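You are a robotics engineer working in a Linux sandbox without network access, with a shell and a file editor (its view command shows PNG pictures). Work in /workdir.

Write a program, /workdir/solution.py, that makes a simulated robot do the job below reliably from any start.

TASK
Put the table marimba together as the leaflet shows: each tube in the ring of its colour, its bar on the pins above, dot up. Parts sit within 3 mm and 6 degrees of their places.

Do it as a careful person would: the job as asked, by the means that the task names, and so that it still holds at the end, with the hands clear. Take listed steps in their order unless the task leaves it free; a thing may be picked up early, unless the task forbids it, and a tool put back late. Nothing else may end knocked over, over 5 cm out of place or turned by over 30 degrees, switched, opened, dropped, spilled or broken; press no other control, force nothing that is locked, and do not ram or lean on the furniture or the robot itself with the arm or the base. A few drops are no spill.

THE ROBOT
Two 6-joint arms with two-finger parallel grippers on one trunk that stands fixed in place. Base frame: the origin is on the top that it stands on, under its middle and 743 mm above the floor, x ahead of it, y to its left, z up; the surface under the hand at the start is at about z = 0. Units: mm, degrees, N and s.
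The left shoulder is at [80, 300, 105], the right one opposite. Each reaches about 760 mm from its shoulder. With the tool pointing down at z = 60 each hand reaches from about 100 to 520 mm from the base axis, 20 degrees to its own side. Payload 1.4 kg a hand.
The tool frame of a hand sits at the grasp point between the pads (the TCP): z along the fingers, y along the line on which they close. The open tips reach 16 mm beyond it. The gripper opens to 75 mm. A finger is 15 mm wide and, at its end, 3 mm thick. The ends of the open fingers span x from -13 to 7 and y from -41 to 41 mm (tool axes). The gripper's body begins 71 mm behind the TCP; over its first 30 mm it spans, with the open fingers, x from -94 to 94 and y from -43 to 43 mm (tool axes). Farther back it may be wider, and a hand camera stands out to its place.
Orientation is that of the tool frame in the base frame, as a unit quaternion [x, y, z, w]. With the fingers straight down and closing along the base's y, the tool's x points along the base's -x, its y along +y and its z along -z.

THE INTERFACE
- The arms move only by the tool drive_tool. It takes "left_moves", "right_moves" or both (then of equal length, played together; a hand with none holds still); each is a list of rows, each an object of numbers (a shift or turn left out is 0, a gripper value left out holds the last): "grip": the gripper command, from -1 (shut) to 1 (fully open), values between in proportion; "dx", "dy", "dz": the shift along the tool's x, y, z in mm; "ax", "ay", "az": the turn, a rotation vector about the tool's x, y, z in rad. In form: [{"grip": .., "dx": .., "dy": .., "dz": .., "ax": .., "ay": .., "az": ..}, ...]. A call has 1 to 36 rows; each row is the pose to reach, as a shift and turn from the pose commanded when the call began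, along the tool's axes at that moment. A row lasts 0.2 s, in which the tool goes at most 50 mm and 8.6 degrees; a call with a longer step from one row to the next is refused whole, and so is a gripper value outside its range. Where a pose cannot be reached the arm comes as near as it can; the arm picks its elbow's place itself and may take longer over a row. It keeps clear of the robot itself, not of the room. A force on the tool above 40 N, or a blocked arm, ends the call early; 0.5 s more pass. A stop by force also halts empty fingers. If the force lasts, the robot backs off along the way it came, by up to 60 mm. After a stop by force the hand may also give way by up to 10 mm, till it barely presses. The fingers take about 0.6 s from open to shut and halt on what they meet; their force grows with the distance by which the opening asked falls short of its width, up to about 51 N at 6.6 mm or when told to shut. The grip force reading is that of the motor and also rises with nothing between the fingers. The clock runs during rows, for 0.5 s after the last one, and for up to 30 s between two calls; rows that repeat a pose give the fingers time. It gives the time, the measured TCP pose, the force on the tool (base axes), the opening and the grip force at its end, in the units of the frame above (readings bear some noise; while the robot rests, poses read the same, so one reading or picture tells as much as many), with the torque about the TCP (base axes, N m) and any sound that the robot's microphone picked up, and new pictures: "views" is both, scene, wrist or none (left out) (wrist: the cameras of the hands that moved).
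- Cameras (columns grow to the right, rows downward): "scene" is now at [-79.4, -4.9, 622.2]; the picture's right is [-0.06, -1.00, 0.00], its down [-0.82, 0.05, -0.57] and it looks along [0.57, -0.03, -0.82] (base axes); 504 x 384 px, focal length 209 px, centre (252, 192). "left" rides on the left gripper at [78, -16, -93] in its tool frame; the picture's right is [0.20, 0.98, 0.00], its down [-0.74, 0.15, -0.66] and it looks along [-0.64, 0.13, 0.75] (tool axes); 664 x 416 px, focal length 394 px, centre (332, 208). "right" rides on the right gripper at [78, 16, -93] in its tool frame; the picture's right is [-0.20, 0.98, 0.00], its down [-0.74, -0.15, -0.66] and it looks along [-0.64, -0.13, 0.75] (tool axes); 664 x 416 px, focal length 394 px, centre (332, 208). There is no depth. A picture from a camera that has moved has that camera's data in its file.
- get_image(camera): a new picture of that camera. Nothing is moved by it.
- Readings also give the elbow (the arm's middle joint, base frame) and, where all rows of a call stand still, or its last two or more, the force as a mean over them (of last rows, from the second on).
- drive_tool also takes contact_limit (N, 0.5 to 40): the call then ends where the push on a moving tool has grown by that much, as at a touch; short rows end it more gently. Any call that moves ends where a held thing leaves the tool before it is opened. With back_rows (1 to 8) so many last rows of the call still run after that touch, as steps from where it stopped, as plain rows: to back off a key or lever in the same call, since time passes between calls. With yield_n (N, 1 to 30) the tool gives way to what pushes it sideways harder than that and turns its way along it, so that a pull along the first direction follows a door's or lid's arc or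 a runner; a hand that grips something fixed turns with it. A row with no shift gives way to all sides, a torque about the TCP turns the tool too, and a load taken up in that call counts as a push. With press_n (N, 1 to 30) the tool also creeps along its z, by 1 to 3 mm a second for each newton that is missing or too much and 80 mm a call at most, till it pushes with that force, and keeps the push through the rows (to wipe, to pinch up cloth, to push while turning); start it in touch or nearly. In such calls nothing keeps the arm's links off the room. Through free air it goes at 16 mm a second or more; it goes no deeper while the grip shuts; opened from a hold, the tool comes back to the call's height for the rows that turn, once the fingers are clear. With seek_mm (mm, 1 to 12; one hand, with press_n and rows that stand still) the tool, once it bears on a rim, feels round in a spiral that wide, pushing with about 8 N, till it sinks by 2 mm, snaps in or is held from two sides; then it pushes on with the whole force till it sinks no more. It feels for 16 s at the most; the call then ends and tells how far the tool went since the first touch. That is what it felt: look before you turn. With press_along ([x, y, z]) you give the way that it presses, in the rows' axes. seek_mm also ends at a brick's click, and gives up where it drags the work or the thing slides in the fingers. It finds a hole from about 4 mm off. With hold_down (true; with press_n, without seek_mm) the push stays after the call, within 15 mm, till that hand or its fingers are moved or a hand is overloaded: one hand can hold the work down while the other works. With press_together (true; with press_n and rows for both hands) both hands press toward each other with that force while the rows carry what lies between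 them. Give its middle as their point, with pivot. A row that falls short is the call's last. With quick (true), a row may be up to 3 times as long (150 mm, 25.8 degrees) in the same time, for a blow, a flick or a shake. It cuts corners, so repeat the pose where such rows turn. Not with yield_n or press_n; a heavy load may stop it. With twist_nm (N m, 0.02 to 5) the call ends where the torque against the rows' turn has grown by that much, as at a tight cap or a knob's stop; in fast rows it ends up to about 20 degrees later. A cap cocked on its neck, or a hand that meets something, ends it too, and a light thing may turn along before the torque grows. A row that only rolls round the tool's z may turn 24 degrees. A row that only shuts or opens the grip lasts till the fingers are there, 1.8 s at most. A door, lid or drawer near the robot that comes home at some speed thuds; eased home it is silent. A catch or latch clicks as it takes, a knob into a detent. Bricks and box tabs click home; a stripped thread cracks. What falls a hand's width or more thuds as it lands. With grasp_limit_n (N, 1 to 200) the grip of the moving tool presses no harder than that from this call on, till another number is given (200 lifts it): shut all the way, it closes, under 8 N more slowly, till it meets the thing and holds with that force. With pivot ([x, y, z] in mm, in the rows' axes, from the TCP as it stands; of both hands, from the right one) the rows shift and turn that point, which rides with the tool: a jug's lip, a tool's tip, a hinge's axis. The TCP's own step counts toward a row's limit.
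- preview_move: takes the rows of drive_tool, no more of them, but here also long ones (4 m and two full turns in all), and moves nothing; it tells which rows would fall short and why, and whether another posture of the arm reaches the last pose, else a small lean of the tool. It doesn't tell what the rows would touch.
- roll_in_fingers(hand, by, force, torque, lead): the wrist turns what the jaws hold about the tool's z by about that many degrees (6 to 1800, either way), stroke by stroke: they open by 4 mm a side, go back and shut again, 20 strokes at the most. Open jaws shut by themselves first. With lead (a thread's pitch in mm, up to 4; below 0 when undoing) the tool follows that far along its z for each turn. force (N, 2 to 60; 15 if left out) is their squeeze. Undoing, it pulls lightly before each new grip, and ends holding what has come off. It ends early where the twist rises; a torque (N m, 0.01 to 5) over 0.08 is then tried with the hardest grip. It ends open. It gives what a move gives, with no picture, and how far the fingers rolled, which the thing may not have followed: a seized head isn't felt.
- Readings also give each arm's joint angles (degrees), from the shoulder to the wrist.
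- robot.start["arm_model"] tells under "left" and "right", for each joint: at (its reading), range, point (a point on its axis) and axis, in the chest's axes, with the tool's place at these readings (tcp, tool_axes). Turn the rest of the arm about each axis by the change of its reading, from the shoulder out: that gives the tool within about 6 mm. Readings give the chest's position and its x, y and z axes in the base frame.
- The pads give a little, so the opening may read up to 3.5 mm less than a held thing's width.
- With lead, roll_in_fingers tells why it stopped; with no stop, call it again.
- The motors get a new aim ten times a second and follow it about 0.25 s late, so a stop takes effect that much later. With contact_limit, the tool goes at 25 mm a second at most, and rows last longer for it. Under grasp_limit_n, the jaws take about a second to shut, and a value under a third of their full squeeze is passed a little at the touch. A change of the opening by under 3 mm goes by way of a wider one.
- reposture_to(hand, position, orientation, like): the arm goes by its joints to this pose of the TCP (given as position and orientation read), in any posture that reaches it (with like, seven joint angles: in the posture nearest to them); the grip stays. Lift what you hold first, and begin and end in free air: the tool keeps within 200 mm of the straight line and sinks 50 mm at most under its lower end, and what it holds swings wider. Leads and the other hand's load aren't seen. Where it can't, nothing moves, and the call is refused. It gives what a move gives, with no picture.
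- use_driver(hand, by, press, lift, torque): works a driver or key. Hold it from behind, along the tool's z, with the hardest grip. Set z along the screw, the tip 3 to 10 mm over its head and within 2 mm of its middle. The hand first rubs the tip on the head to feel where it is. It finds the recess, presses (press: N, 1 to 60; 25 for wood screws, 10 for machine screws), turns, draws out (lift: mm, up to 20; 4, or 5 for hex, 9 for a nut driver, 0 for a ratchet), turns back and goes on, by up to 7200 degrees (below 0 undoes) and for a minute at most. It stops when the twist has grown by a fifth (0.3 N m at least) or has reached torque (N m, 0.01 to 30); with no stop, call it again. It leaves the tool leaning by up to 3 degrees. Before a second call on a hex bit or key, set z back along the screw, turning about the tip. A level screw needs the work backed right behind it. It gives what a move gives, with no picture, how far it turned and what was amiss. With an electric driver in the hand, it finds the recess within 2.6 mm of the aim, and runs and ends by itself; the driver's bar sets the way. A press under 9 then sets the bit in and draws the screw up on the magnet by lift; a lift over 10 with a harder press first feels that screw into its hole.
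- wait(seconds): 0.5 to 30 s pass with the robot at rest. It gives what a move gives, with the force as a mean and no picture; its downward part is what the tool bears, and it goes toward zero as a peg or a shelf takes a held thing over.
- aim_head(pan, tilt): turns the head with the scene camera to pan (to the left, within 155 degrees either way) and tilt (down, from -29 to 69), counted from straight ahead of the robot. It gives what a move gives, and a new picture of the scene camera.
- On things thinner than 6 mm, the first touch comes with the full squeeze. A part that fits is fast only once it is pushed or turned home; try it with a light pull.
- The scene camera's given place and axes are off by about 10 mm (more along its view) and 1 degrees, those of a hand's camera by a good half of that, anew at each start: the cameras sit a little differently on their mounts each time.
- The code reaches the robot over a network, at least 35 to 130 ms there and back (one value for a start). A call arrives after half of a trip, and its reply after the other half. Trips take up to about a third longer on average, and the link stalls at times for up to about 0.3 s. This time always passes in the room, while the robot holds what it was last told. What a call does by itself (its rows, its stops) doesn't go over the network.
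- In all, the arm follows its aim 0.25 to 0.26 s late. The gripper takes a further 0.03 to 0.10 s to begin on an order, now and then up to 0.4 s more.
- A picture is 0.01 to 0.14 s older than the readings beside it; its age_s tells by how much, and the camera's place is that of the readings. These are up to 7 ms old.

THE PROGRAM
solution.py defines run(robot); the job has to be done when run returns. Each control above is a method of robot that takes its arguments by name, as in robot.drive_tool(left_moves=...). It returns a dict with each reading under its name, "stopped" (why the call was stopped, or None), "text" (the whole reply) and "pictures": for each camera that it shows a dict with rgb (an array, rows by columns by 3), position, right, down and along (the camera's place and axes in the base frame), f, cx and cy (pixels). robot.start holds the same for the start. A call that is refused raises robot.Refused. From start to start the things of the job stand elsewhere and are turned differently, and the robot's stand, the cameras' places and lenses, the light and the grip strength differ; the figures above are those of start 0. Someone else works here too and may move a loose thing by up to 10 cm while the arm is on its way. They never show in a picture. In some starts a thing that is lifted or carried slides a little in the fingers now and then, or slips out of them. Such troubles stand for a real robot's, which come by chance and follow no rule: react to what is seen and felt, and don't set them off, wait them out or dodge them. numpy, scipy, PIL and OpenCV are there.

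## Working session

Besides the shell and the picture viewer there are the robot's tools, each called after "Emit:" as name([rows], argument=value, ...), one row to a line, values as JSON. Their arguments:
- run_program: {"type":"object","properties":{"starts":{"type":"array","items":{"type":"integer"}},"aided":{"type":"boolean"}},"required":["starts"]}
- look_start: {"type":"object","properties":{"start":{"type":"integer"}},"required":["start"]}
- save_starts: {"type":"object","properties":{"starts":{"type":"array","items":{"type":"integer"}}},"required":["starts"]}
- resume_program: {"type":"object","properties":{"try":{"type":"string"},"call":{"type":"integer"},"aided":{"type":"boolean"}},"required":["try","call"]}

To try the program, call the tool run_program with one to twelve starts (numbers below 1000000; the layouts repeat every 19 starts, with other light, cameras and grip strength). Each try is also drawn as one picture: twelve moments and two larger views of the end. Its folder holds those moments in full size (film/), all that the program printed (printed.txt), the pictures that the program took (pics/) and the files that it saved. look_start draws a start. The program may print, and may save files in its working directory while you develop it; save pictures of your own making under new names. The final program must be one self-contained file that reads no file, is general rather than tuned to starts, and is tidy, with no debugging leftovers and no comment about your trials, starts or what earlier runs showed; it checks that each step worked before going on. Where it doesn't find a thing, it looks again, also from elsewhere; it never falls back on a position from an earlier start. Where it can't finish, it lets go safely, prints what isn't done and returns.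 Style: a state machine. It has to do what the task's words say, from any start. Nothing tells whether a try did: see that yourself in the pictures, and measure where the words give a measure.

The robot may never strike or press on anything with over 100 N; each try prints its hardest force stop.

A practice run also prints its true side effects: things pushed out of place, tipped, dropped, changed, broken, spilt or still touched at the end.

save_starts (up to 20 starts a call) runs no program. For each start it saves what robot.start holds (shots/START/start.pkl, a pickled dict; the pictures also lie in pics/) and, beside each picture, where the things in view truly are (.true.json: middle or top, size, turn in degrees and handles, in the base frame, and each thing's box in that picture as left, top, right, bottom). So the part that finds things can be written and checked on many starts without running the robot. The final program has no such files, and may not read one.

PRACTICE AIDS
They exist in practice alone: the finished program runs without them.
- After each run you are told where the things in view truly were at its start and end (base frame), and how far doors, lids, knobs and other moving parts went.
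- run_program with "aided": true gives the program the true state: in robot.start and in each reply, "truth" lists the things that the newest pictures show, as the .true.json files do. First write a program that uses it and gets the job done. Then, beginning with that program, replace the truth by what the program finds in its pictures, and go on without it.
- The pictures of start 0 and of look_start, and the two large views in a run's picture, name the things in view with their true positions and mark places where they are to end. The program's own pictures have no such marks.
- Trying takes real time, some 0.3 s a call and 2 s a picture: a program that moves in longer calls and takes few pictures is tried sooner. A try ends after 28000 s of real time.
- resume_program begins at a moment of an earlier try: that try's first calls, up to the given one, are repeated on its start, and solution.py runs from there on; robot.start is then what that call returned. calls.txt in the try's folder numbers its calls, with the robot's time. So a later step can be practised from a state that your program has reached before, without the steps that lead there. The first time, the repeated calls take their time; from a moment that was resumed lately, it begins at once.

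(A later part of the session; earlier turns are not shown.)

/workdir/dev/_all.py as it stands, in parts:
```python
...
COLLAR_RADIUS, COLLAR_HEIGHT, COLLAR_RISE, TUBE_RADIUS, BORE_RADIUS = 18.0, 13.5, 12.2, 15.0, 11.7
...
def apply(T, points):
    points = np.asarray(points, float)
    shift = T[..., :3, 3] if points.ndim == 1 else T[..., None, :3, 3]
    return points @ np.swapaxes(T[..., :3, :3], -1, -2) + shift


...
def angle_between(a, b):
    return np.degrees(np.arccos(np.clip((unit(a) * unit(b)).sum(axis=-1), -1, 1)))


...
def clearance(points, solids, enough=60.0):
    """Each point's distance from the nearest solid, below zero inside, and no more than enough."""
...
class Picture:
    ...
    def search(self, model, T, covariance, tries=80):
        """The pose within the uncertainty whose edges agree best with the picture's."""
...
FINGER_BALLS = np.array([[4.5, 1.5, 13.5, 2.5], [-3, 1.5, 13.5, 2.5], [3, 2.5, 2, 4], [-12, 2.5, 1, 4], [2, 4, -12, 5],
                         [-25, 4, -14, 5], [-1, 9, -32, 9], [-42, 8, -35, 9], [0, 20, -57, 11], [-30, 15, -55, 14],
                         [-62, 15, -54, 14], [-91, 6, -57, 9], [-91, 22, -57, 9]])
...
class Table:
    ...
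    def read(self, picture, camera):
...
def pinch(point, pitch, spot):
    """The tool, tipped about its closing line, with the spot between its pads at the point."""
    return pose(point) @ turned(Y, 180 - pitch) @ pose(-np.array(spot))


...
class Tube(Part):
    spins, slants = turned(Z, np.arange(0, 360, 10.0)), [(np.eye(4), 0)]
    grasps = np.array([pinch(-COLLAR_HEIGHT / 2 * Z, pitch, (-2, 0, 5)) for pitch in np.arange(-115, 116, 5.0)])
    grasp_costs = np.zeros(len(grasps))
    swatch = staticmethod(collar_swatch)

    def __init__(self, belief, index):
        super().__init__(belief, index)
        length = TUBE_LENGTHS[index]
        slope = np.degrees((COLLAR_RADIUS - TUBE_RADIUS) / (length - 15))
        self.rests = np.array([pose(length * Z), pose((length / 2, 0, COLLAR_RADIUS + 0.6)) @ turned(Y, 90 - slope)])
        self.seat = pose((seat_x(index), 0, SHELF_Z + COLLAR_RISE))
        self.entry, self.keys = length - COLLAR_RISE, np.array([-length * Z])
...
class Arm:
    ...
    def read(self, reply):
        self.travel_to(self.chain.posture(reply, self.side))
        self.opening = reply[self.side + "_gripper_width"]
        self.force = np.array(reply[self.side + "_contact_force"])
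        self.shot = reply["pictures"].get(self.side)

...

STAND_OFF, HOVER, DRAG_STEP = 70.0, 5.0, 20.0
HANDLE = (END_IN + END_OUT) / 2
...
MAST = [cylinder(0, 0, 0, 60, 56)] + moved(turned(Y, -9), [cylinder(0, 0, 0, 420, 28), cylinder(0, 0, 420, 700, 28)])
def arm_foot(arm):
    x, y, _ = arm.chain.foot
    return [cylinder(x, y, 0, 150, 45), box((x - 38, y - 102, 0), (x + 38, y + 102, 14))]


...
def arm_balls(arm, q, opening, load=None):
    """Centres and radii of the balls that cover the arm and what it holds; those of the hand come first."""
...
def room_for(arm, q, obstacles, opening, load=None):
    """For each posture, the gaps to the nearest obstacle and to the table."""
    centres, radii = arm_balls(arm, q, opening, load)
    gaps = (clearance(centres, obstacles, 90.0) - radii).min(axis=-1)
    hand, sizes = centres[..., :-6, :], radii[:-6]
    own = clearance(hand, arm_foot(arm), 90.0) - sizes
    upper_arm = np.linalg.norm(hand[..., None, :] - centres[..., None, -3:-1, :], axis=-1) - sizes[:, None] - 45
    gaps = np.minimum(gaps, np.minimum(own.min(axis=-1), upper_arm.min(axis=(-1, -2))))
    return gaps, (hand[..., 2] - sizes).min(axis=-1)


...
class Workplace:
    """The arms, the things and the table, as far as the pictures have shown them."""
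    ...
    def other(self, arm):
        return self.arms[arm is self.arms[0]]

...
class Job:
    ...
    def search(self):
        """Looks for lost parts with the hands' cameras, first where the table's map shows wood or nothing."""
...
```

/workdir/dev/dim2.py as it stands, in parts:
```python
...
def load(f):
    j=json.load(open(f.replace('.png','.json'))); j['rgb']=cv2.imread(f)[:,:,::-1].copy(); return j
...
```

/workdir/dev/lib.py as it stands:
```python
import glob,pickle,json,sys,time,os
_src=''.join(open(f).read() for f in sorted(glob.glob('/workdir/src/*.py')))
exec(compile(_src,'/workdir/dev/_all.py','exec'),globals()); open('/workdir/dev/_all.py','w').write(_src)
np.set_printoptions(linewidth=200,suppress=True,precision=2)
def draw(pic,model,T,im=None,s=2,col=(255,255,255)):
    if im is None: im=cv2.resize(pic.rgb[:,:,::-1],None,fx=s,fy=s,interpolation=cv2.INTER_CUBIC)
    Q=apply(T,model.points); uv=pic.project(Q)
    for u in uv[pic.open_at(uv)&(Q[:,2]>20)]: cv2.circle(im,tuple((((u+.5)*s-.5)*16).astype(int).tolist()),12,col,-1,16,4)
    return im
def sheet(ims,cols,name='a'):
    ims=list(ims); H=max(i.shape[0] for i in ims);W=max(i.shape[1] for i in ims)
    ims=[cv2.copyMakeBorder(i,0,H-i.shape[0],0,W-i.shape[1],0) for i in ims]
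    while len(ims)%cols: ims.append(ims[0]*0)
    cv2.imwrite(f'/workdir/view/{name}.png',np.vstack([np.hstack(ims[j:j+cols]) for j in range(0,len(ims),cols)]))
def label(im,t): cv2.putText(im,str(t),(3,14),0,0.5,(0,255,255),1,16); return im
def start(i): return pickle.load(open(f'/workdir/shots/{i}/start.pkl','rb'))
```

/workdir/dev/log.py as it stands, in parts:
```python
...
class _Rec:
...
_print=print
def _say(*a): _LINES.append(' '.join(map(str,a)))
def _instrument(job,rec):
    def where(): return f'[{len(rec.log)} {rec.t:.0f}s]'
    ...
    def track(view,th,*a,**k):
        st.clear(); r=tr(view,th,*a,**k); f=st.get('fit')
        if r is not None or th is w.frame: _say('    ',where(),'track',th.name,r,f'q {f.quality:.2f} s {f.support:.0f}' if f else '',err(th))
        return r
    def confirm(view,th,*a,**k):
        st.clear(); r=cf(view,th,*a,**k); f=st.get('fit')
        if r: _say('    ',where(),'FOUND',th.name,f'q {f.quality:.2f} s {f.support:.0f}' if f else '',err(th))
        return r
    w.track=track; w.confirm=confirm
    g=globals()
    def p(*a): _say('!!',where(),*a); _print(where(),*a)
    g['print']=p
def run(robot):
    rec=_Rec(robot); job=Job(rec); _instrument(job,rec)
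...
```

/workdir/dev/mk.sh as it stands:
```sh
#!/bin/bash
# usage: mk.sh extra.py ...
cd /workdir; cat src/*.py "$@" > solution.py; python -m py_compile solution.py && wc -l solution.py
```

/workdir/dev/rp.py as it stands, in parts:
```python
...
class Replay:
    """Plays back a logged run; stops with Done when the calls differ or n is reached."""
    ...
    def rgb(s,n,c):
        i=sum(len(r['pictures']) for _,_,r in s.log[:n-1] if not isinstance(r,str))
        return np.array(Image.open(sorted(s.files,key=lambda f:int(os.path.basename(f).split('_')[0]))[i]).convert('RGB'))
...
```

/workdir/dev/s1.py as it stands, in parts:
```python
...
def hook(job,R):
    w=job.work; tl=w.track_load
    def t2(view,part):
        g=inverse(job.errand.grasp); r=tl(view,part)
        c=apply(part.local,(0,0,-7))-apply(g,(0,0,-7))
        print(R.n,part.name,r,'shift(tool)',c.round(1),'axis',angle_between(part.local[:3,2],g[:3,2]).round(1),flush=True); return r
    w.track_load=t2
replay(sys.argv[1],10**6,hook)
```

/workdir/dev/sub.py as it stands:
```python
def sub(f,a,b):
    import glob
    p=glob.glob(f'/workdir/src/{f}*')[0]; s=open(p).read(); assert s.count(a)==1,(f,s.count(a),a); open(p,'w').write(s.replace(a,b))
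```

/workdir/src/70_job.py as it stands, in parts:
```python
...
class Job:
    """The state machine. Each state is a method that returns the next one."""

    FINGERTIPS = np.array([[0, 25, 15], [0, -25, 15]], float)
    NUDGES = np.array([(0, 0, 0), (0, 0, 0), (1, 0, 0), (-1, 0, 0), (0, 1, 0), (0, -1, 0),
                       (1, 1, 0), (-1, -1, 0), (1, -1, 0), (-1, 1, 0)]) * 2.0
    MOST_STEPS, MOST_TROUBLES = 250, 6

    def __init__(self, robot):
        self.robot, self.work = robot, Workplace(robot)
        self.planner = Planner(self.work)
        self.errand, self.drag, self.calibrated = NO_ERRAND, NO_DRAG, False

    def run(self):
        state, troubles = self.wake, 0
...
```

```bash
cd /workdir/dev; cat > p1.py <<'EOF'
from lib import *
import re,collections
D=pickle.load(open('/workdir/runs/021_start13/prev.pkl','rb')); w=Workplace(type('R',(),dict(start=start(13))))
def gaps(arm,q):
    c,r=arm_balls(arm,q,75); hand,s=c[...,:-6,:],r[:-6]; nf=2*len(FINGER_BALLS)
    foot=clearance(c,arm_foot(arm)[:1],200.)-r; plate=clearance(c,arm_foot(arm)[1:],200.)-r
    ua=(np.linalg.norm(hand[...,None,:]-c[...,None,-3:-1,:],axis=-1)-s[:,None]-45).min(-1); mast=clearance(c,MAST,200.)-r; of=clearance(c,arm_foot(w.other(arm)),200.)-r
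    return dict(f_foot=foot[...,:nf].min(-1),h_foot=foot[...,nf:-9].min(-1),w_foot=foot[...,-9:-6].min(-1),plate=plate[...,:-6].min(-1),ua=ua.min(-1),f_mast=mast[...,:nf].min(-1),h_mast=mast[...,nf:-9].min(-1),l_mast=mast[...,-9:].min(-1),of=of.min(-1))
why=collections.Counter(); S=collections.defaultdict(list); OK=collections.defaultdict(list)
for side,path,t in D:
    arm=w.arms[side=='right']; m=re.search(r'\(row (\d+): ([^;]*)',t); G=gaps(arm,path)
    why[m.group(2) if m else t[:40]]+=1
    n=int(m.group(1))-1 if m else 36
    if m and 'body' in m.group(2):
        k=min(G,key=lambda k:G[k][n]); S[k].append((round(G[k][n]),round(G[k][n-1]),path[n].round()))
    if n>0:
        for k in G: OK[k].append(G[k][:n].min())
print(why)
for k in S: print(k,len(S[k]),sorted([s[0] for s in S[k]])[::-1][:40])
for k in OK: print('ok',k,np.sort(OK[k])[:12].round())
arm=w.arms[1]; print({k:v.round() for k,v in gaps(arm,np.array([98.7,-49.5,146.5,65.6,121.3,45.9])).items()})
for k in S:
    for s in sorted(S[k],key=lambda s:-s[0])[:5]: print(k,s)
EOF
python p1.py
```

```text
Counter({"the arm would meet the robot's body": 331, 'every row is in reach': 76, 'the arm would meet the other arm': 20, 'joint 6 at its end (1 is at the shoulder)': 5, 'joint 4 at its end (1 is at the shoulder)': 5, "the arm can't take that pose from this posture": 2, 'joint 4, 6 at its end (1 is at the shoulder)': 1})
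ua 37 [32, 21, 9, 6, 5, 4, 4, 3, 3, 2, 1, 1, 1, 0, -1, -2, -3, -3, -4, -4, -5, -5, -5, -6, -7, -7, -7, -9, -11, -11, -13, -14, -15, -16, -17, -17, -19]
h_foot 108 [26, 21, 20, 17, 16, 15, 15, 15, 14, 14, 13, 13, 11, 10, 9, 9, 9, 8, 8, 8, 7, 7, 7, 7, 6, 6, 6, 6, 6, 5, 5, 5, 5, 5, 4, 3, 3, 3, 2, 2]
f_foot 87 [28, 24, 24, 23, 21, 20, 19, 17, 15, 15, 15, 15, 14, 14, 14, 14, 14, 13, 13, 13, 13, 13, 13, 12, 12, 12, 11, 11, 11, 11, 11, 10, 10, 10, 10, 10, 10, 9, 9, 9]
f_mast 36 [42, 11, 11, 9, 9, 8, 8, 5, 1, -4, -5, -6, -6, -7, -7, -8, -8, -9, -10, -10, -11, -11, -14, -15, -16, -17, -20, -20, -21, -23, -23, -25, -26, -27, -27, -28]
l_mast 25 [20, 11, 9, 5, 0, -13, -15, -19, -19, -20, -21, -24, -25, -27, -29, -29, -29, -32, -33, -36, -37, -37, -38, -41, -51]
h_mast 15 [6, 6, 0, -1, -6, -7, -9, -9, -12, -12, -12, -13, -15, -18, -23]
of 5 [38, 26, 13, 13, 7]
plate 15 [28, 28, 25, 25, 25, 23, 22, 18, 15, 14, 14, 13, 12, 11, 10]
w_foot 3 [8, 8, -9]
ok f_foot [-11.  -6.  -5.  -4.  -3.  -3.  -2.  -2.  -1.  -1.  -1.  -0.]
ok h_foot [-19. -19. -18. -16. -14. -14. -14. -13. -12. -12. -11. -11.]
ok w_foot [-5. -3. -3. -3.  1.  6.  9. 10. 12. 14. 14. 17.]
ok plate [11. 12. 13. 14. 15. 15. 16. 16. 16. 18. 18. 21.]
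ok ua [-17. -15. -15. -14. -13. -12. -11. -11. -10.  -9.  -6.  -5.]
ok f_mast [-29. -27. -26. -25. -25. -21. -19. -18. -18. -15. -13. -13.]
ok h_mast [-32. -20. -17. -16. -15. -14. -14. -14. -12. -11. -10.  -7.]
ok l_mast [-53. -49. -48. -41. -33. -30. -30. -29. -28. -27. -26. -21.]
ok of [ 6.  7. 10. 11. 12. 14. 15. 18. 22. 23. 24. 34.]
{'f_foot': np.float64(25.0), 'h_foot': np.float64(8.0), 'w_foot': np.float64(60.0), 'plate': np.float64(59.0), 'ua': np.float64(94.0), 'f_mast': np.float64(107.0), 'h_mast': np.float64(133.0), 'l_mast': np.float64(110.0), 'of': np.float64(152.0)}
ua (32, 33, array([-86.,  11., 123.,  82.,  76.,  14.]))
ua (21, 22, array([-63.,  -4., 131.,  76., 112., -23.]))
ua (9, 11, array([-93.,   6., 128.,  74., 111.,  -4.]))
ua (6, 8, array([-68.,   0., 127.,  76., 104., -11.]))
ua (5, 12, array([ 81.,  -4., 129.,  77.,  84.,   4.]))
h_foot (26, 27, array([122., -32., 137.,  70.,  62., -60.]))
h_foot (21, 24, array([-95., -19., 145.,  72.,  38., -91.]))
h_foot (20, 21, array([109., -52., 146.,  40., 125.,  14.]))
h_foot (17, 19, array([ 48., -39., 149.,  35.,  84.,   3.]))
h_foot (16, 18, array([-47., -46., 154.,  65., 139.,  71.]))
f_foot (28, 32, array([ 76., -13., 135.,  77., 113.,  91.]))
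f_foot (24, 45, array([ 61.,   0., 130.,  79.,  79.,  24.]))
f_foot (24, 29, array([ 29., -14., 149.,  71.,  43.,  48.]))
f_foot (23, 28, array([ 45., -32., 143.,  64.,  75.,  32.]))
f_foot (21, 27, array([-74.,   0., 132.,  78.,  75.,  20.]))
f_mast (42, 45, array([ 83., -11., 130.,  75.,  79., -72.]))
f_mast (11, 12, array([ 68.,  20., 107.,  77.,  53.,  70.]))
f_mast (11, 13, array([ 58.,  -6., 155.,  21.,  27.,  91.]))
f_mast (9, 10, array([ 77.,   4., 118.,  33.,  55., -19.]))
f_mast (9, 10, array([ 69., -28., 152.,  46.,  66.,  89.]))
l_mast (20, 17, array([105., -16., 129.,  81.,  71., -79.]))
l_mast (11, 16, array([-72., -69., 103.,  81., 100., -16.]))
l_mast (9, 15, array([ 94.,  11., 133.,  83., 129., -36.]))
l_mast (5, 7, array([-76., -75., 117.,  80.,  80., -27.]))
l_mast (0, 9, array([ 96., -10., 140.,  -3., 113.,  -1.]))
h_mast (6, 15, array([ 88.,  10., 109.,  27., 121.,  26.]))
h_mast (6, 10, array([ 85.,   2., 118.,  66., 136.,  97.]))
h_mast (0, 8, array([ 83.,  15., 119.,  -6.,  85.,   6.]))
h_mast (-1, 6, array([ 73.,   5., 112.,  47.,  54.,  74.]))
h_mast (-6, 4, array([ 82.,   9., 110.,  35., 103.,  39.]))
of (38, 41, array([73., 53., 48., 73., 70., 38.]))
of (26, 38, array([ 73.,  53.,  47.,  73.,  37., -64.]))
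of (13, 22, array([ 87.,  44.,  72.,  54., 116., -85.]))
of (13, 7, array([ 90.,  40.,  66.,  66.,  82., -61.]))
of (7, 10, array([76., 42., 72., 64., 73., 93.]))
plate (28, 31, array([-98.,  -2., 129.,  71.,  77.,  14.]))
plate (28, 33, array([-99., -45., 159.,  13.,  57.,  -6.]))
plate (25, 30, array([-79., -33., 150.,  59.,  47., -75.]))
plate (25, 30, array([ 69., -51., 156.,  52., 133.,  60.]))
plate (25, 29, array([-67., -38., 155.,  21.,  67., -33.]))
w_foot (8, 14, array([-14., -46., 161.,  58., 145., -78.]))
w_foot (8, 14, array([-109.,  -79.,  163.,   43.,  116.,   41.]))
w_foot (-9, -3, array([  0., -59., 162.,  62.,  32.,  83.]))
```

```bash
cd /workdir/dev; cat > /tmp/e.py <<'EOF'
from sub import sub
sub('47','''    grasps = np.array([pinch(-COLLAR_HEIGHT / 2 * Z, pitch, (-2, 0, 5)) for pitch in np.arange(-115, 116, 5.0)])
    grasp_costs = np.zeros(len(grasps))
''','''    deep = [pinch(-COLLAR_HEIGHT / 2 * Z, pitch, (-6, 0, -6)) for pitch in np.arange(-50, 61, 5.0)]
    shallow = [pinch(-COLLAR_HEIGHT / 2 * Z, pitch, (-3, 0, 2)) for pitch in np.arange(-112.5, 113, 7.5)]
    grasps, grasp_costs = np.array(deep + shallow), np.r_[np.zeros(len(deep)), np.full(len(shallow), 3.0)]
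''')
sub('55','''    own = clearance(hand, arm_foot(arm), 90.0) - sizes
    upper_arm = np.linalg.norm(hand[..., None, :] - centres[..., None, -3:-1, :], axis=-1) - sizes[:, None] - 45
''','''    own = clearance(hand, arm_foot(arm), 120.0) - sizes - SELF_GUARD
    upper_arm = np.linalg.norm(hand[..., None, :] - centres[..., None, -3:-1, :], axis=-1) - sizes[:, None] - 48
''')
sub('55','STAND_OFF, HOVER, DRAG_STEP = 70.0, 5.0, 20.0','STAND_OFF, HOVER, DRAG_STEP, SELF_GUARD = 70.0, 5.0, 20.0, 12.0')
s=open('log.py').read()
s=s.replace("    w.track=track; w.confirm=confirm\n","""    tl=w.track_load
    def track_load(view,part):
        b=part.local; r=tl(view,part); d=np.linalg.norm(apply(part.local,(0,0,-7))-apply(b,(0,0,-7))); a=angle_between(part.local[:3,2],b[:3,2])
        if d>3 or a>3 or not r: _say('!!',where(),f'SLID {part.name} {d:.1f} mm {a:.1f} deg',r); _print(f'slid {part.name} {d:.0f}mm {a:.0f}deg',r)
        return r
    w.track=track; w.confirm=confirm; w.track_load=track_load
""").replace("def p(*a): _say('!!',where(),*a); _print(where(),*a)","""def p(*a):
        _say('!!',where(),*a)
        if 'is in place' not in a[0]: _print(where(),' '.join(a).replace('; the commanded pose is now the measured one','').replace('the held thing left the tool','DROP')[:130])""")
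open('log.py','w').write(s)
EOF
PYTHONPATH=. python /tmp/e.py; cd ..; sed -i 's/MOST_STEPS, MOST_TROUBLES = 250, 6/MOST_STEPS, MOST_TROUBLES = 250, 4/' src/70_job.py; dev/mk.sh dev/log.py
```

```text
2168 solution.py
```

Emit:
run_program(starts=[9,3,10,0], aided=true)

```text
start 9: the program ran to its end; ended at 740 s after 270 calls; force stops 0; side effects: none; picture: runs/022_start9/film.png
truly, at the start (base frame, mm): marimba frame middle [251.0, 77.0, 81.0], turned 175.0 degrees; red-dotted bar middle [377.0, -227.0, 8.0], turned 79.0 degrees; orange-collared tube middle [143.0, -86.0, 47.0], turned -134.0 degrees; orange-dotted bar middle [242.0, 222.0, 8.0], turned -97.0 degrees; yellow-collared tube middle [121.0, 524.0, 40.0], turned -112.0 degrees; yellow-dotted bar middle [342.0, -351.0, 8.0], turned -107.0 degrees; green-dotted bar middle [190.0, -367.0, 8.0], turned -3.0 degrees; blue-collared tube middle [379.0, -473.0, 31.0], turned -62.0 degrees; blue-dotted bar middle [269.0, 335.0, 8.0], turned 61.0 degrees; leaflet middle [602.0, 420.0, 133.0], turned -99.0 degrees; beeswax tin lid middle [610.0, -190.0, 27.0], turned -90.0 degrees; beeswax tin middle [610.0, -190.0, 15.0], turned -90.0 degrees; marimba mallet middle [590.0, -370.0, 11.0], turned -86.0 degrees; marimba mallet middle [590.0, -420.0, 11.0], turned -95.0 degrees
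truly, at the end (base frame, mm): marimba frame middle [251.0, 77.0, 81.0], turned 175.0 degrees; red-collared tube middle [362.0, 67.0, 85.0], turned -57.0 degrees; red-dotted bar middle [362.0, 67.0, 149.0], turned 175.0 degrees; orange-collared tube middle [307.0, 73.0, 91.0], turned -157.0 degrees; orange-dotted bar middle [307.0, 72.0, 149.0], turned 175.0 degrees; yellow-collared tube middle [251.0, 77.0, 99.0], turned 107.0 degrees; yellow-dotted bar middle [252.0, 78.0, 149.0], turned -5.0 degrees; green-dotted bar middle [196.0, 82.0, 149.0], turned 175.0 degrees; blue-collared tube middle [139.0, 86.0, 107.0], turned 40.0 degrees; blue-dotted bar middle [139.0, 88.0, 149.0], turned -5.0 degrees; leaflet middle [602.0, 420.0, 133.0], turned -99.0 degrees
[32 187s] search: not found: red tube
slid green bar 4mm 2deg True
[270 740s] The marimba is put together.

start 3: the program ran to its end; ended at 1026 s after 362 calls; force stops 0; side effects: none; picture: runs/022_start3/film.png
truly, at the start (base frame, mm): marimba frame middle [289.0, 115.0, 81.0], turned 89.0 degrees; red-collared tube middle [58.0, 574.0, 53.0], turned 97.0 degrees; red-dotted bar middle [415.0, -96.0, 8.0], turned 91.0 degrees; orange-collared tube middle [467.0, -1.0, 47.0], turned -105.0 degrees; orange-dotted bar middle [226.0, 362.0, 8.0], turned 73.0 degrees; yellow-collared tube middle [393.0, 337.0, 40.0], turned 75.0 degrees; yellow-dotted bar middle [79.0, -142.0, 8.0], turned 53.0 degrees; green-collared tube middle [210.0, 525.0, 35.0], turned 150.0 degrees; green-dotted bar middle [347.0, -293.0, 8.0], turned 103.0 degrees; blue-collared tube middle [274.0, -145.0, 31.0], turned -158.0 degrees; blue-dotted bar middle [320.0, 525.0, 8.0], turned -24.0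 degrees; leaflet middle [676.0, 394.0, 133.0], turned -91.0 degrees; marimba mallet middle [640.0, -270.0, 11.0], turned -95.0 degrees; marimba mallet middle [640.0, -220.0, 11.0], turned -86.0 degrees; beeswax tin lid middle [660.0, -40.0, 27.0], turned -90.0 degrees; beeswax tin middle [660.0, -40.0, 15.0], turned -90.0 degrees
truly, at the end (base frame, mm): marimba frame middle [240.0, 130.0, 81.0], turned 89.0 degrees; red-dotted bar middle [237.0, 18.0, 149.0], turned -91.0 degrees; orange-collared tube middle [239.0, 74.0, 91.0], turned -83.0 degrees; orange-dotted bar middle [239.0, 73.0, 149.0], turned 89.0 degrees; yellow-collared tube middle [240.0, 130.0, 99.0], turned 61.0 degrees; yellow-dotted bar middle [241.0, 130.0, 149.0], turned 89.0 degrees; green-dotted bar middle [242.0, 186.0, 149.0], turned -91.0 degrees; blue-collared tube middle [243.0, 242.0, 107.0], turned -159.0 degrees; blue-dotted bar middle [243.0, 242.0, 149.0], turned -92.0 degrees
slid blue tube 3mm 1deg True
[158 478s] seat: the left arm was stopped: stopped in row 13 (left hand): DROP
[175 540s] seat: the right arm was stopped: stopped in row 8 (right hand): DROP
slid yellow bar 4mm 0deg True
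[337 956s] inspect: the red bar does not seem to sit right
slid red bar 2mm 5deg True
[362 1026s] The marimba is put together.

start 10: the program ran to its end; ended at 819 s after 306 calls; force stops 0; side effects: none; picture: runs/022_start10/film.png
truly, at the start (base frame, mm): marimba frame middle [333.0, 160.0, 81.0], turned -177.0 degrees; red-collared tube middle [481.0, 545.0, 53.0], turned -132.0 degrees; red-dotted bar middle [155.0, -138.0, 8.0], turned 36.0 degrees; orange-collared tube middle [481.0, -146.0, 47.0], turned -9.0 degrees; orange-dotted bar middle [311.0, 513.0, 8.0], turned 139.0 degrees; yellow-collared tube middle [354.0, 663.0, 40.0], turned 108.0 degrees; yellow-dotted bar middle [413.0, -350.0, 8.0], turned 90.0 degrees; green-collared tube middle [158.0, 440.0, 35.0], turned -68.0 degrees; green-dotted bar middle [160.0, 24.0, 8.0], turned 84.0 degrees; blue-collared tube middle [400.0, -59.0, 31.0], turned -169.0 degrees; blue-dotted bar middle [371.0, 354.0, 8.0], turned -134.0 degrees; marimba mallet middle [640.0, -270.0, 11.0], turned -95.0 degrees; marimba mallet middle [640.0, -220.0, 11.0], turned -86.0 degrees; beeswax tin lid middle [660.0, -40.0, 27.0], turned -90.0 degrees; beeswax tin middle [660.0, -40.0, 15.0], turned -90.0 degrees
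truly, at the end (base frame, mm): marimba frame middle [310.0, 147.0, 81.0], turned -173.0 degrees; red-collared tube middle [421.0, 161.0, 85.0], turned -174.0 degrees; red-dotted bar middle [422.0, 163.0, 149.0], turned 7.0 degrees; orange-collared tube middle [366.0, 155.0, 91.0], turned 26.0 degrees; orange-dotted bar middle [366.0, 155.0, 149.0], turned 7.0 degrees; yellow-collared tube middle [311.0, 147.0, 99.0], turned 17.0 degrees; yellow-dotted bar middle [310.0, 148.0, 149.0], turned -173.0 degrees; green-collared tube middle [255.0, 139.0, 103.0], turned -134.0 degrees; green-dotted bar middle [254.0, 141.0, 149.0], turned 7.0 degrees; blue-dotted bar middle [199.0, 134.0, 149.0], turned -173.0 degrees
slid yellow bar 4mm 1deg True
[306 819s] The marimba is put together.

start 0: the program ran to its end; ended at 880 s after 323 calls; force stops 0; side effects: none; picture: runs/022_start0/film.png
truly, at the start (base frame, mm): marimba frame middle [446.0, -158.0, 81.0], turned -176.0 degrees; red-collared tube middle [357.0, 382.0, 53.0], turned 31.0 degrees; red-dotted bar middle [499.0, -381.0, 8.0], turned -178.0 degrees; orange-dotted bar middle [373.0, 74.0, 8.0], turned 47.0 degrees; yellow-collared tube middle [96.0, 148.0, 40.0], turned 60.0 degrees; yellow-dotted bar middle [136.0, -136.0, 8.0], turned 49.0 degrees; green-collared tube middle [222.0, 273.0, 35.0], turned -114.0 degrees; green-dotted bar middle [352.0, -369.0, 8.0], turned 160.0 degrees; blue-dotted bar middle [144.0, 1.0, 8.0], turned -70.0 degrees; leaflet middle [636.0, 218.0, 133.0], turned -88.0 degrees; beeswax tin lid middle [660.0, -340.0, 27.0], turned -90.0 degrees; beeswax tin middle [660.0, -340.0, 15.0], turned -90.0 degrees; marimba mallet middle [640.0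, -520.0, 11.0], turned -86.0 degrees; marimba mallet middle [640.0, -570.0, 11.0], turned -95.0 degrees
truly, at the end (base frame, mm): marimba frame middle [365.0, -136.0, 81.0], turned 175.0 degrees; red-collared tube middle [476.0, -145.0, 85.0], turned -12.0 degrees; red-dotted bar middle [477.0, -145.0, 149.0], turned -5.0 degrees; orange-collared tube middle [421.0, -141.0, 91.0], turned -76.0 degrees; orange-dotted bar middle [422.0, -140.0, 149.0], turned -5.0 degrees; yellow-collared tube middle [365.0, -136.0, 99.0], turned -5.0 degrees; yellow-dotted bar middle [364.0, -137.0, 149.0], turned -5.0 degrees; green-collared tube middle [309.0, -133.0, 103.0], turned 169.0 degrees; green-dotted bar middle [309.0, -132.0, 149.0], turned 175.0 degrees; blue-collared tube middle [254.0, -127.0, 107.0], turned -93.0 degrees; blue-dotted bar middle [253.0, -128.0, 149.0], turned -5.0 degrees
[323 880s] The marimba is put together.
```

```bash
cd /workdir; for s in 3 10; do echo == $s; grep -v "track" runs/022_start$s/trace.txt | grep -v -E "\] (choose|verify|seat|survey)$|is in place" | cut -c1-130 | tail -n +14; done; grep "track frame" runs/022_start3/trace.txt | awk '{print $1,$5,$7,$9,$11,$12,$13,$14}' | sed -n '20,200p' | awk 'NR%4==0' | head -40
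```

```text
== 3
     [28 165s] FOUND blue tube q 1.00 s 85 err [-2.7  1.6  0.1]
     [32 190s] FOUND red tube q 0.99 s 84 err [-7.6  3.5  0.1]
      cpu 21
[32 190s] fetch red tube left cost 6.1 pitch 20 seat
[52 237s] fetch orange tube right cost 5.3 pitch 20 seat
[76 292s] fetch yellow tube left cost 4.3 pitch 10 seat
[97 341s] fetch green tube left cost 4.1 pitch 10 seat
[120 395s] fetch blue tube left cost 4.5 pitch 15 seat
!! [133 426s] SLID blue tube 3.0 mm 0.8 deg True
[147 450s] fetch red bar left cost 5.7 pitch 25 seat
!! [158 478s] seat: the left arm was stopped: stopped in row 13 (left hand): the held thing left the tool; the commanded pose is n
[158 478s] recover
[161 486s] search
     [163 497s] FOUND red bar q 0.85 s 92 err [-3.9  1.7 -0.5] yaw -0.2
[163 497s] fetch red bar right cost 12.0 pitch 10 seat
!! [175 540s] seat: the right arm was stopped: stopped in row 8 (right hand): the held thing left the tool; the commanded pose is 
[175 540s] recover
[178 546s] search
     [179 555s] FOUND red bar q 0.97 s 126 err [-3.4  1.4 -0.5] yaw -0.0
[179 555s] fetch red bar right cost 10.0 pitch 10 seat
[190 598s] set_down
[198 628s] fetch red bar right cost 3.5 pitch 15 seat
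[225 684s] fetch orange bar left cost 7.4 pitch 15 seat
[249 753s] fetch yellow bar left cost 4.8 pitch 15 seat
!! [263 788s] SLID yellow bar 4.5 mm 0.3 deg True
[281 821s] fetch green bar right cost 3.8 pitch 0 spot [ 230. -180.]
[291 844s] set_down
[298 860s] fetch green bar left cost 3.3 pitch 15 seat
[317 906s] fetch blue bar left cost 3.5 pitch 15 seat
[336 948s] inspect
!! [337 956s] inspect: the red bar does not seem to sit right
[337 956s] recover
[339 965s] fetch red bar left cost 15.9 pitch 35 seat
!! [349 990s] SLID red bar 1.7 mm 5.3 deg True
[360 1009s] inspect
!! [362 1026s] The marimba is put together.
== 10
     [26 155s] FOUND red tube q 1.00 s 57 err [6.7 1.3 0. ]
      cpu 15
      cpu 18
[28 164s] fetch green bar right cost 6.6 pitch 5 spot [ 300. -110.]
[36 203s] set_down
[46 227s] drag_frame
[60 270s] fetch red tube left cost 8.0 pitch 25 seat
[86 325s] fetch orange tube right cost 12.9 pitch 45 seat
[113 383s] fetch yellow tube left cost 5.1 pitch 20 seat
[139 439s] fetch green tube left cost 4.3 pitch 15 seat
[160 486s] fetch blue tube right cost 5.6 pitch 20 seat
[186 544s] fetch red bar left cost 10.2 pitch 30 seat
[208 599s] fetch orange bar left cost 6.7 pitch 25 seat
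[231 648s] fetch yellow bar right cost 8.4 pitch 35 seat
!! [241 674s] SLID yellow bar 4.1 mm 0.5 deg True
[255 698s] fetch green bar left cost 4.3 pitch 20 seat
[279 751s] fetch blue bar left cost 4.5 pitch 20 seat
[304 804s] inspect
!! [306 819s] The marimba is put together.
[42 True 0.55 52 [-4. 2. -0.3] yaw
[63 True 0.90 278 [-3.8 1.3 -0.2] yaw
[78 None [-3.5 -0.3] -0.2   
[97 True 0.84 462 [-3.3 1.2 -0.3] yaw
[113 True 0.85 447 [-4. 1.2 -0.3] yaw
[134 True 0.90 402 [-4.6 1.3 -0.3] yaw
[161 True 0.81 131 [-4.7 1.3 -0.3] yaw
[179 True 0.88 90 [-4.7 1.1 -0.3] yaw
[208 True 0.87 310 [-5.5 0.4 -0.4] yaw
[228 True 0.86 68 [-5.5 0.5 -0.4] yaw
[249 True 0.79 248 [-5.7 0.3 -0.4] yaw
[269 True 0.67 204 [-5.8 0.2 -0.4] yaw
[300 None [-5.7 -0.3] -0.1   
[317 True 0.77 213 [-5.6 0.8 -0.3] yaw
[330 True 0.72 89 [-5.7 0.9 -0.3] yaw
[340 True 0.71 107 [-5.7 0.9 -0.3] yaw
[360 True 0.73 106 [-5.7 0.8 -0.3] yaw
```

```bash
cd /workdir; head -60 runs/022_start3/trace.txt | cut -c1-120; cd dev; python - <<'EOF'
from rp import *
R=Replay('022_start3'); last=None
for i,(n,k,r) in enumerate(R.log):
    if isinstance(r,str): continue
    for t in r.get('truth',[]):
        if t['name']=='marimba frame' and (last is None or np.abs(np.array(t['centre'])-last).max()>1.5): last=np.array(t['centre']); print(i+1,r.get('time'),last,t['yaw'])
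        if t['name']=='red-dotted bar' and i>150 and (i<200 or i>330): print('   ',i+1,t['centre'],t['yaw'],t.get('size'))
print(R.log[161][2]['truth'][:2])
EOF
```

```text
[0 0s] wake
[2 9s] survey
     [3 11s] FOUND frame q 0.73 s 128 err [2.3 2.6 0. ] yaw -0.4
[3 11s] calibrate
     [4 17s] track frame False  err [ 51.3 -12.4   0. ] yaw -0.4
     [4 17s] FOUND frame q 0.92 s 471 err [0.1 0.4 0. ] yaw 1.0
     [4 17s] FOUND orange tube q 0.95 s 48 err [ 5.1  4.8 -0. ]
     [4 17s] FOUND red bar q 1.00 s 33 err [ 8.6  3.9 -0.5] yaw 1.8
     [4 17s] FOUND green bar q 1.00 s 35 err [14.   1.5 -0.5] yaw 1.6
     [5 24s] track frame True q 0.91 s 415 err [-2.3  2.6  0. ] yaw 0.1
     [5 24s] FOUND yellow tube q 0.79 s 24 err [-4.5  3.3 -0.5]
     [7 36s] track frame True q 0.89 s 495 err [-2.1  1.7  0. ] yaw 0.2
     [7 36s] track orange tube True q 0.99 s 51 err [1.8 5.  0. ]
     [7 36s] track red bar True q 0.98 s 48 err [ 4.2  4.2 -0.5] yaw 1.0
     [9 51s] track frame True q 0.87 s 300 err [-2.4  1.6  0. ] yaw 0.4
     [9 51s] track orange tube True q 1.00 s 54 err [-0.4  4.   0.2]
     [10 59s] track frame True q 0.87 s 455 err [-3.8  2.  -0.2] yaw 0.2
     [10 59s] FOUND blue bar q 1.00 s 37 err [-6.6  3.9 -0.5] yaw 0.7
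     [12 70s] track frame True q 0.87 s 435 err [-4.2  3.  -0.2] yaw 0.0
     [12 70s] track yellow tube True q 0.84 s 35 err [-5.4  4.2 -0.5]
[12 70s] survey
     [14 82s] track frame True q 0.83 s 154 err [-2.8  2.8 -0.2] yaw -0.1
[14 82s] choose
[14 82s] search
     [15 89s] track frame True q 0.95 s 140 err [-3.1  2.9 -0.1] yaw -0.2
     [15 89s] FOUND yellow bar q 0.97 s 107 err [-3.2  1.5 -0.4] yaw 0.6
     [16 93s] track frame True q 0.87 s 286 err [-3.4  2.5 -0.2] yaw -0.2
     [16 93s] track yellow bar True q 1.00 s 104 err [-3.7  0.8 -0.4] yaw 0.6
     [18 105s] track frame None  err [-3.8  1.8 -0.2] yaw -0.3
     [18 105s] track blue bar True q 1.00 s 74 err [-5.2  4.6 -0.5] yaw 0.5
     [18 105s] FOUND green tube q 1.00 s 73 err [-5.6  3.6  0. ]
     [18 105s] FOUND orange bar q 0.98 s 106 err [-4.4  4.3 -0.5] yaw 0.0
     [20 116s] track frame None  err [-4.4  2.3 -0.2] yaw -0.2
     [21 125s] track frame None  err [-4.4  2.3 -0.2] yaw -0.2
     [22 129s] track frame None  err [-4.4  2.3 -0.2] yaw -0.2
     [22 129s] track green bar True q 1.00 s 91 err [-1.8  1.1 -0.5] yaw 0.0
     [23 135s] track frame None  err [-4.4  2.  -0.2] yaw -0.2
     [25 145s] track frame None  err [-4.4  2.  -0.2] yaw -0.2
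     [27 156s] track frame None  err [-4.4  2.  -0.2] yaw -0.2
     [28 165s] track frame True q 0.64 s 38 err [-4.4  2.  -0.2] yaw -0.2
     [28 165s] track orange tube True q 1.00 s 66 err [-3.   2.5  0.2]
     [28 165s] track red bar True q 1.00 s 95 err [-2.4  1.9 -0.5] yaw 0.3
     [28 165s] FOUND blue tube q 1.00 s 85 err [-2.7  1.6  0.1]
     [30 176s] track frame None  err [-4.2  2.  -0.2] yaw -0.2
     [31 181s] track frame None  err [-4.2  2.  -0.2] yaw -0.2
     [31 181s] track green tube True q 0.99 s 59 err [-5.1  3.5  0.1]
     [32 190s] track frame None  err [-4.2  2.  -0.2] yaw -0.2
     [32 190s] track green tube True q 1.00 s 63 err [-5.4  3.6 -0. ]
     [32 190s] FOUND red tube q 0.99 s 84 err [-7.6  3.5  0.1]
      cpu 21
[32 190s] choose
[32 190s] fetch red tube left cost 6.1 pitch 20 seat
     [33 194s] track frame None  err [-4.3  2.2 -0.2] yaw -0.1
     [33 194s] track red tube True q 1.00 s 100 err [-7.6  3.6  0.1]
     [34 198s] track red tube True q 1.00 s 125 err [-7.6  3.8  0. ]
     [36 200s] track red tube True q 1.00 s 153 err [-7.   3.4 -0. ]
[40 207s] seat
     [41 217s] track red tube True q 0.95 s 150 err [-5.8  1.8 -0.2]
     [41 217s] track frame True q 0.88 s 332 err [-3.9  1.9 -0.3] yaw -0.3
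     [41 217s] track blue tube True q 0.91 s 49 err [-2.9  1.5  0.1]
1 4.6 [289. 115.  81.] 89.0
4 17.1 [240. 130.  81.] 89.0
    152 [415.0, -96.0, 8.0] 91.0 [36.0, 190.0, 15.0]
    153 [415.0, -96.0, 8.0] 91.0 [36.0, 190.0, 15.0]
    154 [415.0, -96.0, 8.0] 91.0 [36.0, 190.0, 15.0]
    155 [415.0, -96.0, 8.0] 91.0 [36.0, 190.0, 15.0]
    156 [415.0, -99.0, 8.0] 91.0 [36.0, 190.0, 15.0]
    157 [412.0, -96.0, 33.0] 91.0 [36.0, 190.0, 15.0]
    158 [297.0, -80.0, 8.0] 94.0 [36.0, 190.0, 15.0]
    159 [297.0, -80.0, 8.0] 94.0 [36.0, 190.0, 15.0]
    160 [297.0, -80.0, 8.0] 94.0 [36.0, 190.0, 15.0]
    161 [297.0, -80.0, 8.0] 94.0 [36.0, 190.0, 15.0]
    162 [297.0, -80.0, 8.0] 94.0 [36.0, 190.0, 15.0]
    163 [297.0, -80.0, 8.0] 94.0 [36.0, 190.0, 15.0]
    164 [297.0, -80.0, 8.0] 94.0 [36.0, 190.0, 15.0]
    165 [297.0, -80.0, 8.0] 94.0 [36.0, 190.0, 15.0]
    166 [297.0, -80.0, 8.0] 94.0 [36.0, 190.0, 15.0]
    167 [297.0, -80.0, 8.0] 94.0 [36.0, 190.0, 15.0]
    168 [297.0, -80.0, 8.0] 94.0 [36.0, 190.0, 15.0]
    169 [297.0, -80.0, 8.0] 94.0 [36.0, 190.0, 15.0]
    170 [297.0, -80.0, 8.0] 94.0 [36.0, 190.0, 15.0]
    171 [297.0, -80.0, 8.0] 94.0 [36.0, 190.0, 15.0]
    172 [297.0, -80.0, 8.0] 94.0 [36.0, 190.0, 15.0]
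    173 [297.0, -80.0, 8.0] 94.0 [36.0, 190.0, 15.0]
    174 [297.0, -80.0, 33.0] 94.0 [36.0, 190.0, 15.0]
    175 [318.0, -72.0, 8.0] 96.0 [36.0, 190.0, 15.0]
    176 [318.0, -72.0, 8.0] 96.0 [36.0, 190.0, 15.0]
    177 [318.0, -72.0, 8.0] 96.0 [36.0, 190.0, 15.0]
    178 [318.0, -72.0, 8.0] 96.0 [36.0, 190.0, 15.0]
    179 [318.0, -72.0, 8.0] 96.0 [36.0, 190.0, 15.0]
    180 [318.0, -72.0, 8.0] 96.0 [36.0, 190.0, 15.0]
    181 [318.0, -72.0, 8.0] 96.0 [36.0, 190.0, 15.0]
    182 [318.0, -72.0, 8.0] 96.0 [36.0, 190.0, 15.0]
    183 [318.0, -72.0, 8.0] 96.0 [36.0, 190.0, 15.0]
    184 [318.0, -72.0, 8.0] 96.0 [36.0, 190.0, 15.0]
    185 [318.0, -72.0, 8.0] 96.0 [36.0, 190.0, 15.0]
    186 [318.0, -72.0, 8.0] 96.0 [36.0, 190.0, 15.0]
    187 [318.0, -70.0, 9.0] 96.0 [36.0, 190.0, 15.0]
    188 [317.0, -70.0, 34.0] 96.0 [36.0, 190.0, 15.0]
    189 [226.0, -31.0, 248.0] -96.0 [36.0, 190.0, 15.0]
    190 [234.0, 53.0, 225.0] -90.0 [36.0, 190.0, 15.0]
    191 [339.0, 76.0, 252.0] 97.0 [36.0, 190.0, 15.0]
    192 [425.0, 59.0, 41.0] 21.0 [36.0, 190.0, 15.0]
    193 [426.0, 60.0, 13.0] 22.0 [36.0, 190.0, 15.0]
    194 [423.0, 58.0, 12.0] 22.0 [36.0, 190.0, 15.0]
    195 [425.0, 61.0, 8.0] 22.0 [36.0, 190.0, 15.0]
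    196 [425.0, 61.0, 8.0] 22.0 [36.0, 190.0, 15.0]
    197 [425.0, 61.0, 8.0] 22.0 [36.0, 190.0, 15.0]
    198 [425.0, 61.0, 8.0] 22.0 [36.0, 190.0, 15.0]
    199 [425.0, 61.0, 8.0] 22.0 [36.0, 190.0, 15.0]
    200 [425.0, 61.0, 8.0] 22.0 [36.0, 190.0, 15.0]
    332 [238.0, 18.0, 149.0] -92.0 [36.0, 190.0, 15.0]
    333 [238.0, 18.0, 149.0] -92.0 [36.0, 190.0, 15.0]
    334 [238.0, 18.0, 149.0] -92.0 [36.0, 190.0, 15.0]
    335 [238.0, 18.0, 149.0] -92.0 [36.0, 190.0, 15.0]
    336 [238.0, 18.0, 149.0] -92.0 [36.0, 190.0, 15.0]
    337 [238.0, 18.0, 149.0] -92.0 [36.0, 190.0, 15.0]
    338 [238.0, 18.0, 149.0] -92.0 [36.0, 190.0, 15.0]
    339 [238.0, 18.0, 149.0] -92.0 [36.0, 190.0, 15.0]
    340 [238.0, 18.0, 149.0] -92.0 [36.0, 190.0, 15.0]
    341 [238.0, 18.0, 149.0] -92.0 [36.0, 190.0, 15.0]
    342 [238.0, 18.0, 149.0] -92.0 [36.0, 190.0, 15.0]
    343 [238.0, 18.0, 149.0] -92.0 [36.0, 190.0, 15.0]
    344 [238.0, 18.0, 149.0] -92.0 [36.0, 190.0, 15.0]
    345 [238.0, 18.0, 149.0] -92.0 [36.0, 190.0, 15.0]
    346 [238.0, 18.0, 149.0] -92.0 [36.0, 190.0, 15.0]
    347 [238.0, 18.0, 149.0] -91.0 [36.0, 190.0, 15.0]
    348 [236.0, 20.0, 175.0] -92.0 [36.0, 190.0, 15.0]
    349 [244.0, 60.0, 236.0] -75.0 [36.0, 190.0, 15.0]
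    350 [239.0, 19.0, 188.0] -91.0 [36.0, 190.0, 15.0]
    351 [237.0, 19.0, 173.0] -91.0 [36.0, 190.0, 15.0]
    352 [237.0, 19.0, 173.0] -91.0 [36.0, 190.0, 15.0]
    353 [237.0, 18.0, 172.0] -91.0 [36.0, 190.0, 15.0]
    354 [237.0, 19.0, 173.0] -91.0 [36.0, 190.0, 15.0]
    355 [237.0, 19.0, 174.0] -91.0 [36.0, 190.0, 15.0]
    356 [237.0, 19.0, 162.0] -91.0 [36.0, 190.0, 15.0]
    357 [237.0, 19.0, 150.0] -91.0 [36.0, 190.0, 15.0]
    358 [237.0, 18.0, 149.0] -91.0 [36.0, 190.0, 15.0]
    359 [237.0, 18.0, 149.0] -91.0 [36.0, 190.0, 15.0]
    360 [237.0, 18.0, 149.0] -91.0 [36.0, 190.0, 15.0]
    361 [237.0, 18.0, 149.0] -91.0 [36.0, 190.0, 15.0]
    362 [237.0, 18.0, 149.0] -91.0 [36.0, 190.0, 15.0]
[{'name': 'marimba frame', 'centre': [240.0, 130.0, 81.0], 'size': [328.0, 170.0, 162.0], 'yaw': 89.0, 'tilt': 0, 'foot_top_z': [0.0, 162.0]}, {'name': 'red-collared tube', 'centre': [237.0, 17.0, 85.0], 'size': [36.0, 36.0, 106.0], 'yaw': -18.0, 'tilt': 0, 'foot_top_z': [32.0, 138.0]}]
```

```bash
cd /workdir; grep -A12 "948s\] inspect" runs/022_start3/trace.txt | cut -c1-120;  grep -A12 "677s\] inspect" runs/020_start2/trace.txt | cut -c1-120; cd dev; python - <<'EOF'
from rp import *
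R=Replay('022_start3'); a=R.rgb(337,'left')
R=Replay('020_start2'); b=R.rgb(288,list(R.log[287][2]['pictures'])[0])
sheet([a[:,:,::-1],b[:,:,::-1]],2)
EOF
```

```text
[336 948s] inspect
     [337 956s] track frame True q 0.82 s 192 err [-5.7  0.9 -0.3] yaw -0.1
     [337 956s] track red bar True q 0.76 s 68 err [-5.2  2.6 -0.5] yaw 1.7
!! [337 956s] inspect: the red bar does not seem to sit right
[337 956s] recover
[337 956s] survey
     [339 965s] track frame True q 0.76 s 59 err [-5.7  0.9 -0.3] yaw -0.1
[339 965s] choose
[339 965s] fetch red bar left cost 15.9 pitch 35 seat
     [340 972s] track frame True q 0.71 s 107 err [-5.7  0.9 -0.3] yaw -0.1
     [340 972s] track red bar True q 0.87 s 87 err [-4.7  1.3 -1.1] yaw 0.5
     [341 977s] track red bar True q 0.95 s 84 err [-3.1  0.8 -0. ] yaw 0.4
     [343 979s] track red bar True q 0.98 s 94 err [-3.6  1.5 -0.2] yaw 0.6
[287 677s] inspect
     [288 682s] track frame True q 0.85 s 179 err [ 3.9  3.2 -0.5] yaw 0.6
     [288 682s] track red bar True q 0.91 s 67 err [ 3.5  3.4 -0.6] yaw 0.9
     [288 682s] track orange bar True q 0.97 s 70 err [ 4.   3.9 -1.1] yaw -0.1
     [288 682s] track yellow bar True q 0.93 s 64 err [ 4.3  3.3 -0.6] yaw 0.7
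     [288 682s] track green bar True q 0.99 s 58 err [ 7.2  5.  -3.8] yaw 0.4
!! [288 682s] inspect: the green bar does not seem to sit right
[288 682s] recover
[288 682s] survey
     [290 691s] track frame True q 0.83 s 51 err [ 3.9  3.1 -0.5] yaw 0.6
[290 691s] choose
[290 691s] fetch green bar right cost 7.7 pitch 25 seat
     [291 698s] track frame True q 0.87 s 128 err [ 4.   3.2 -0.5] yaw 0.6
```

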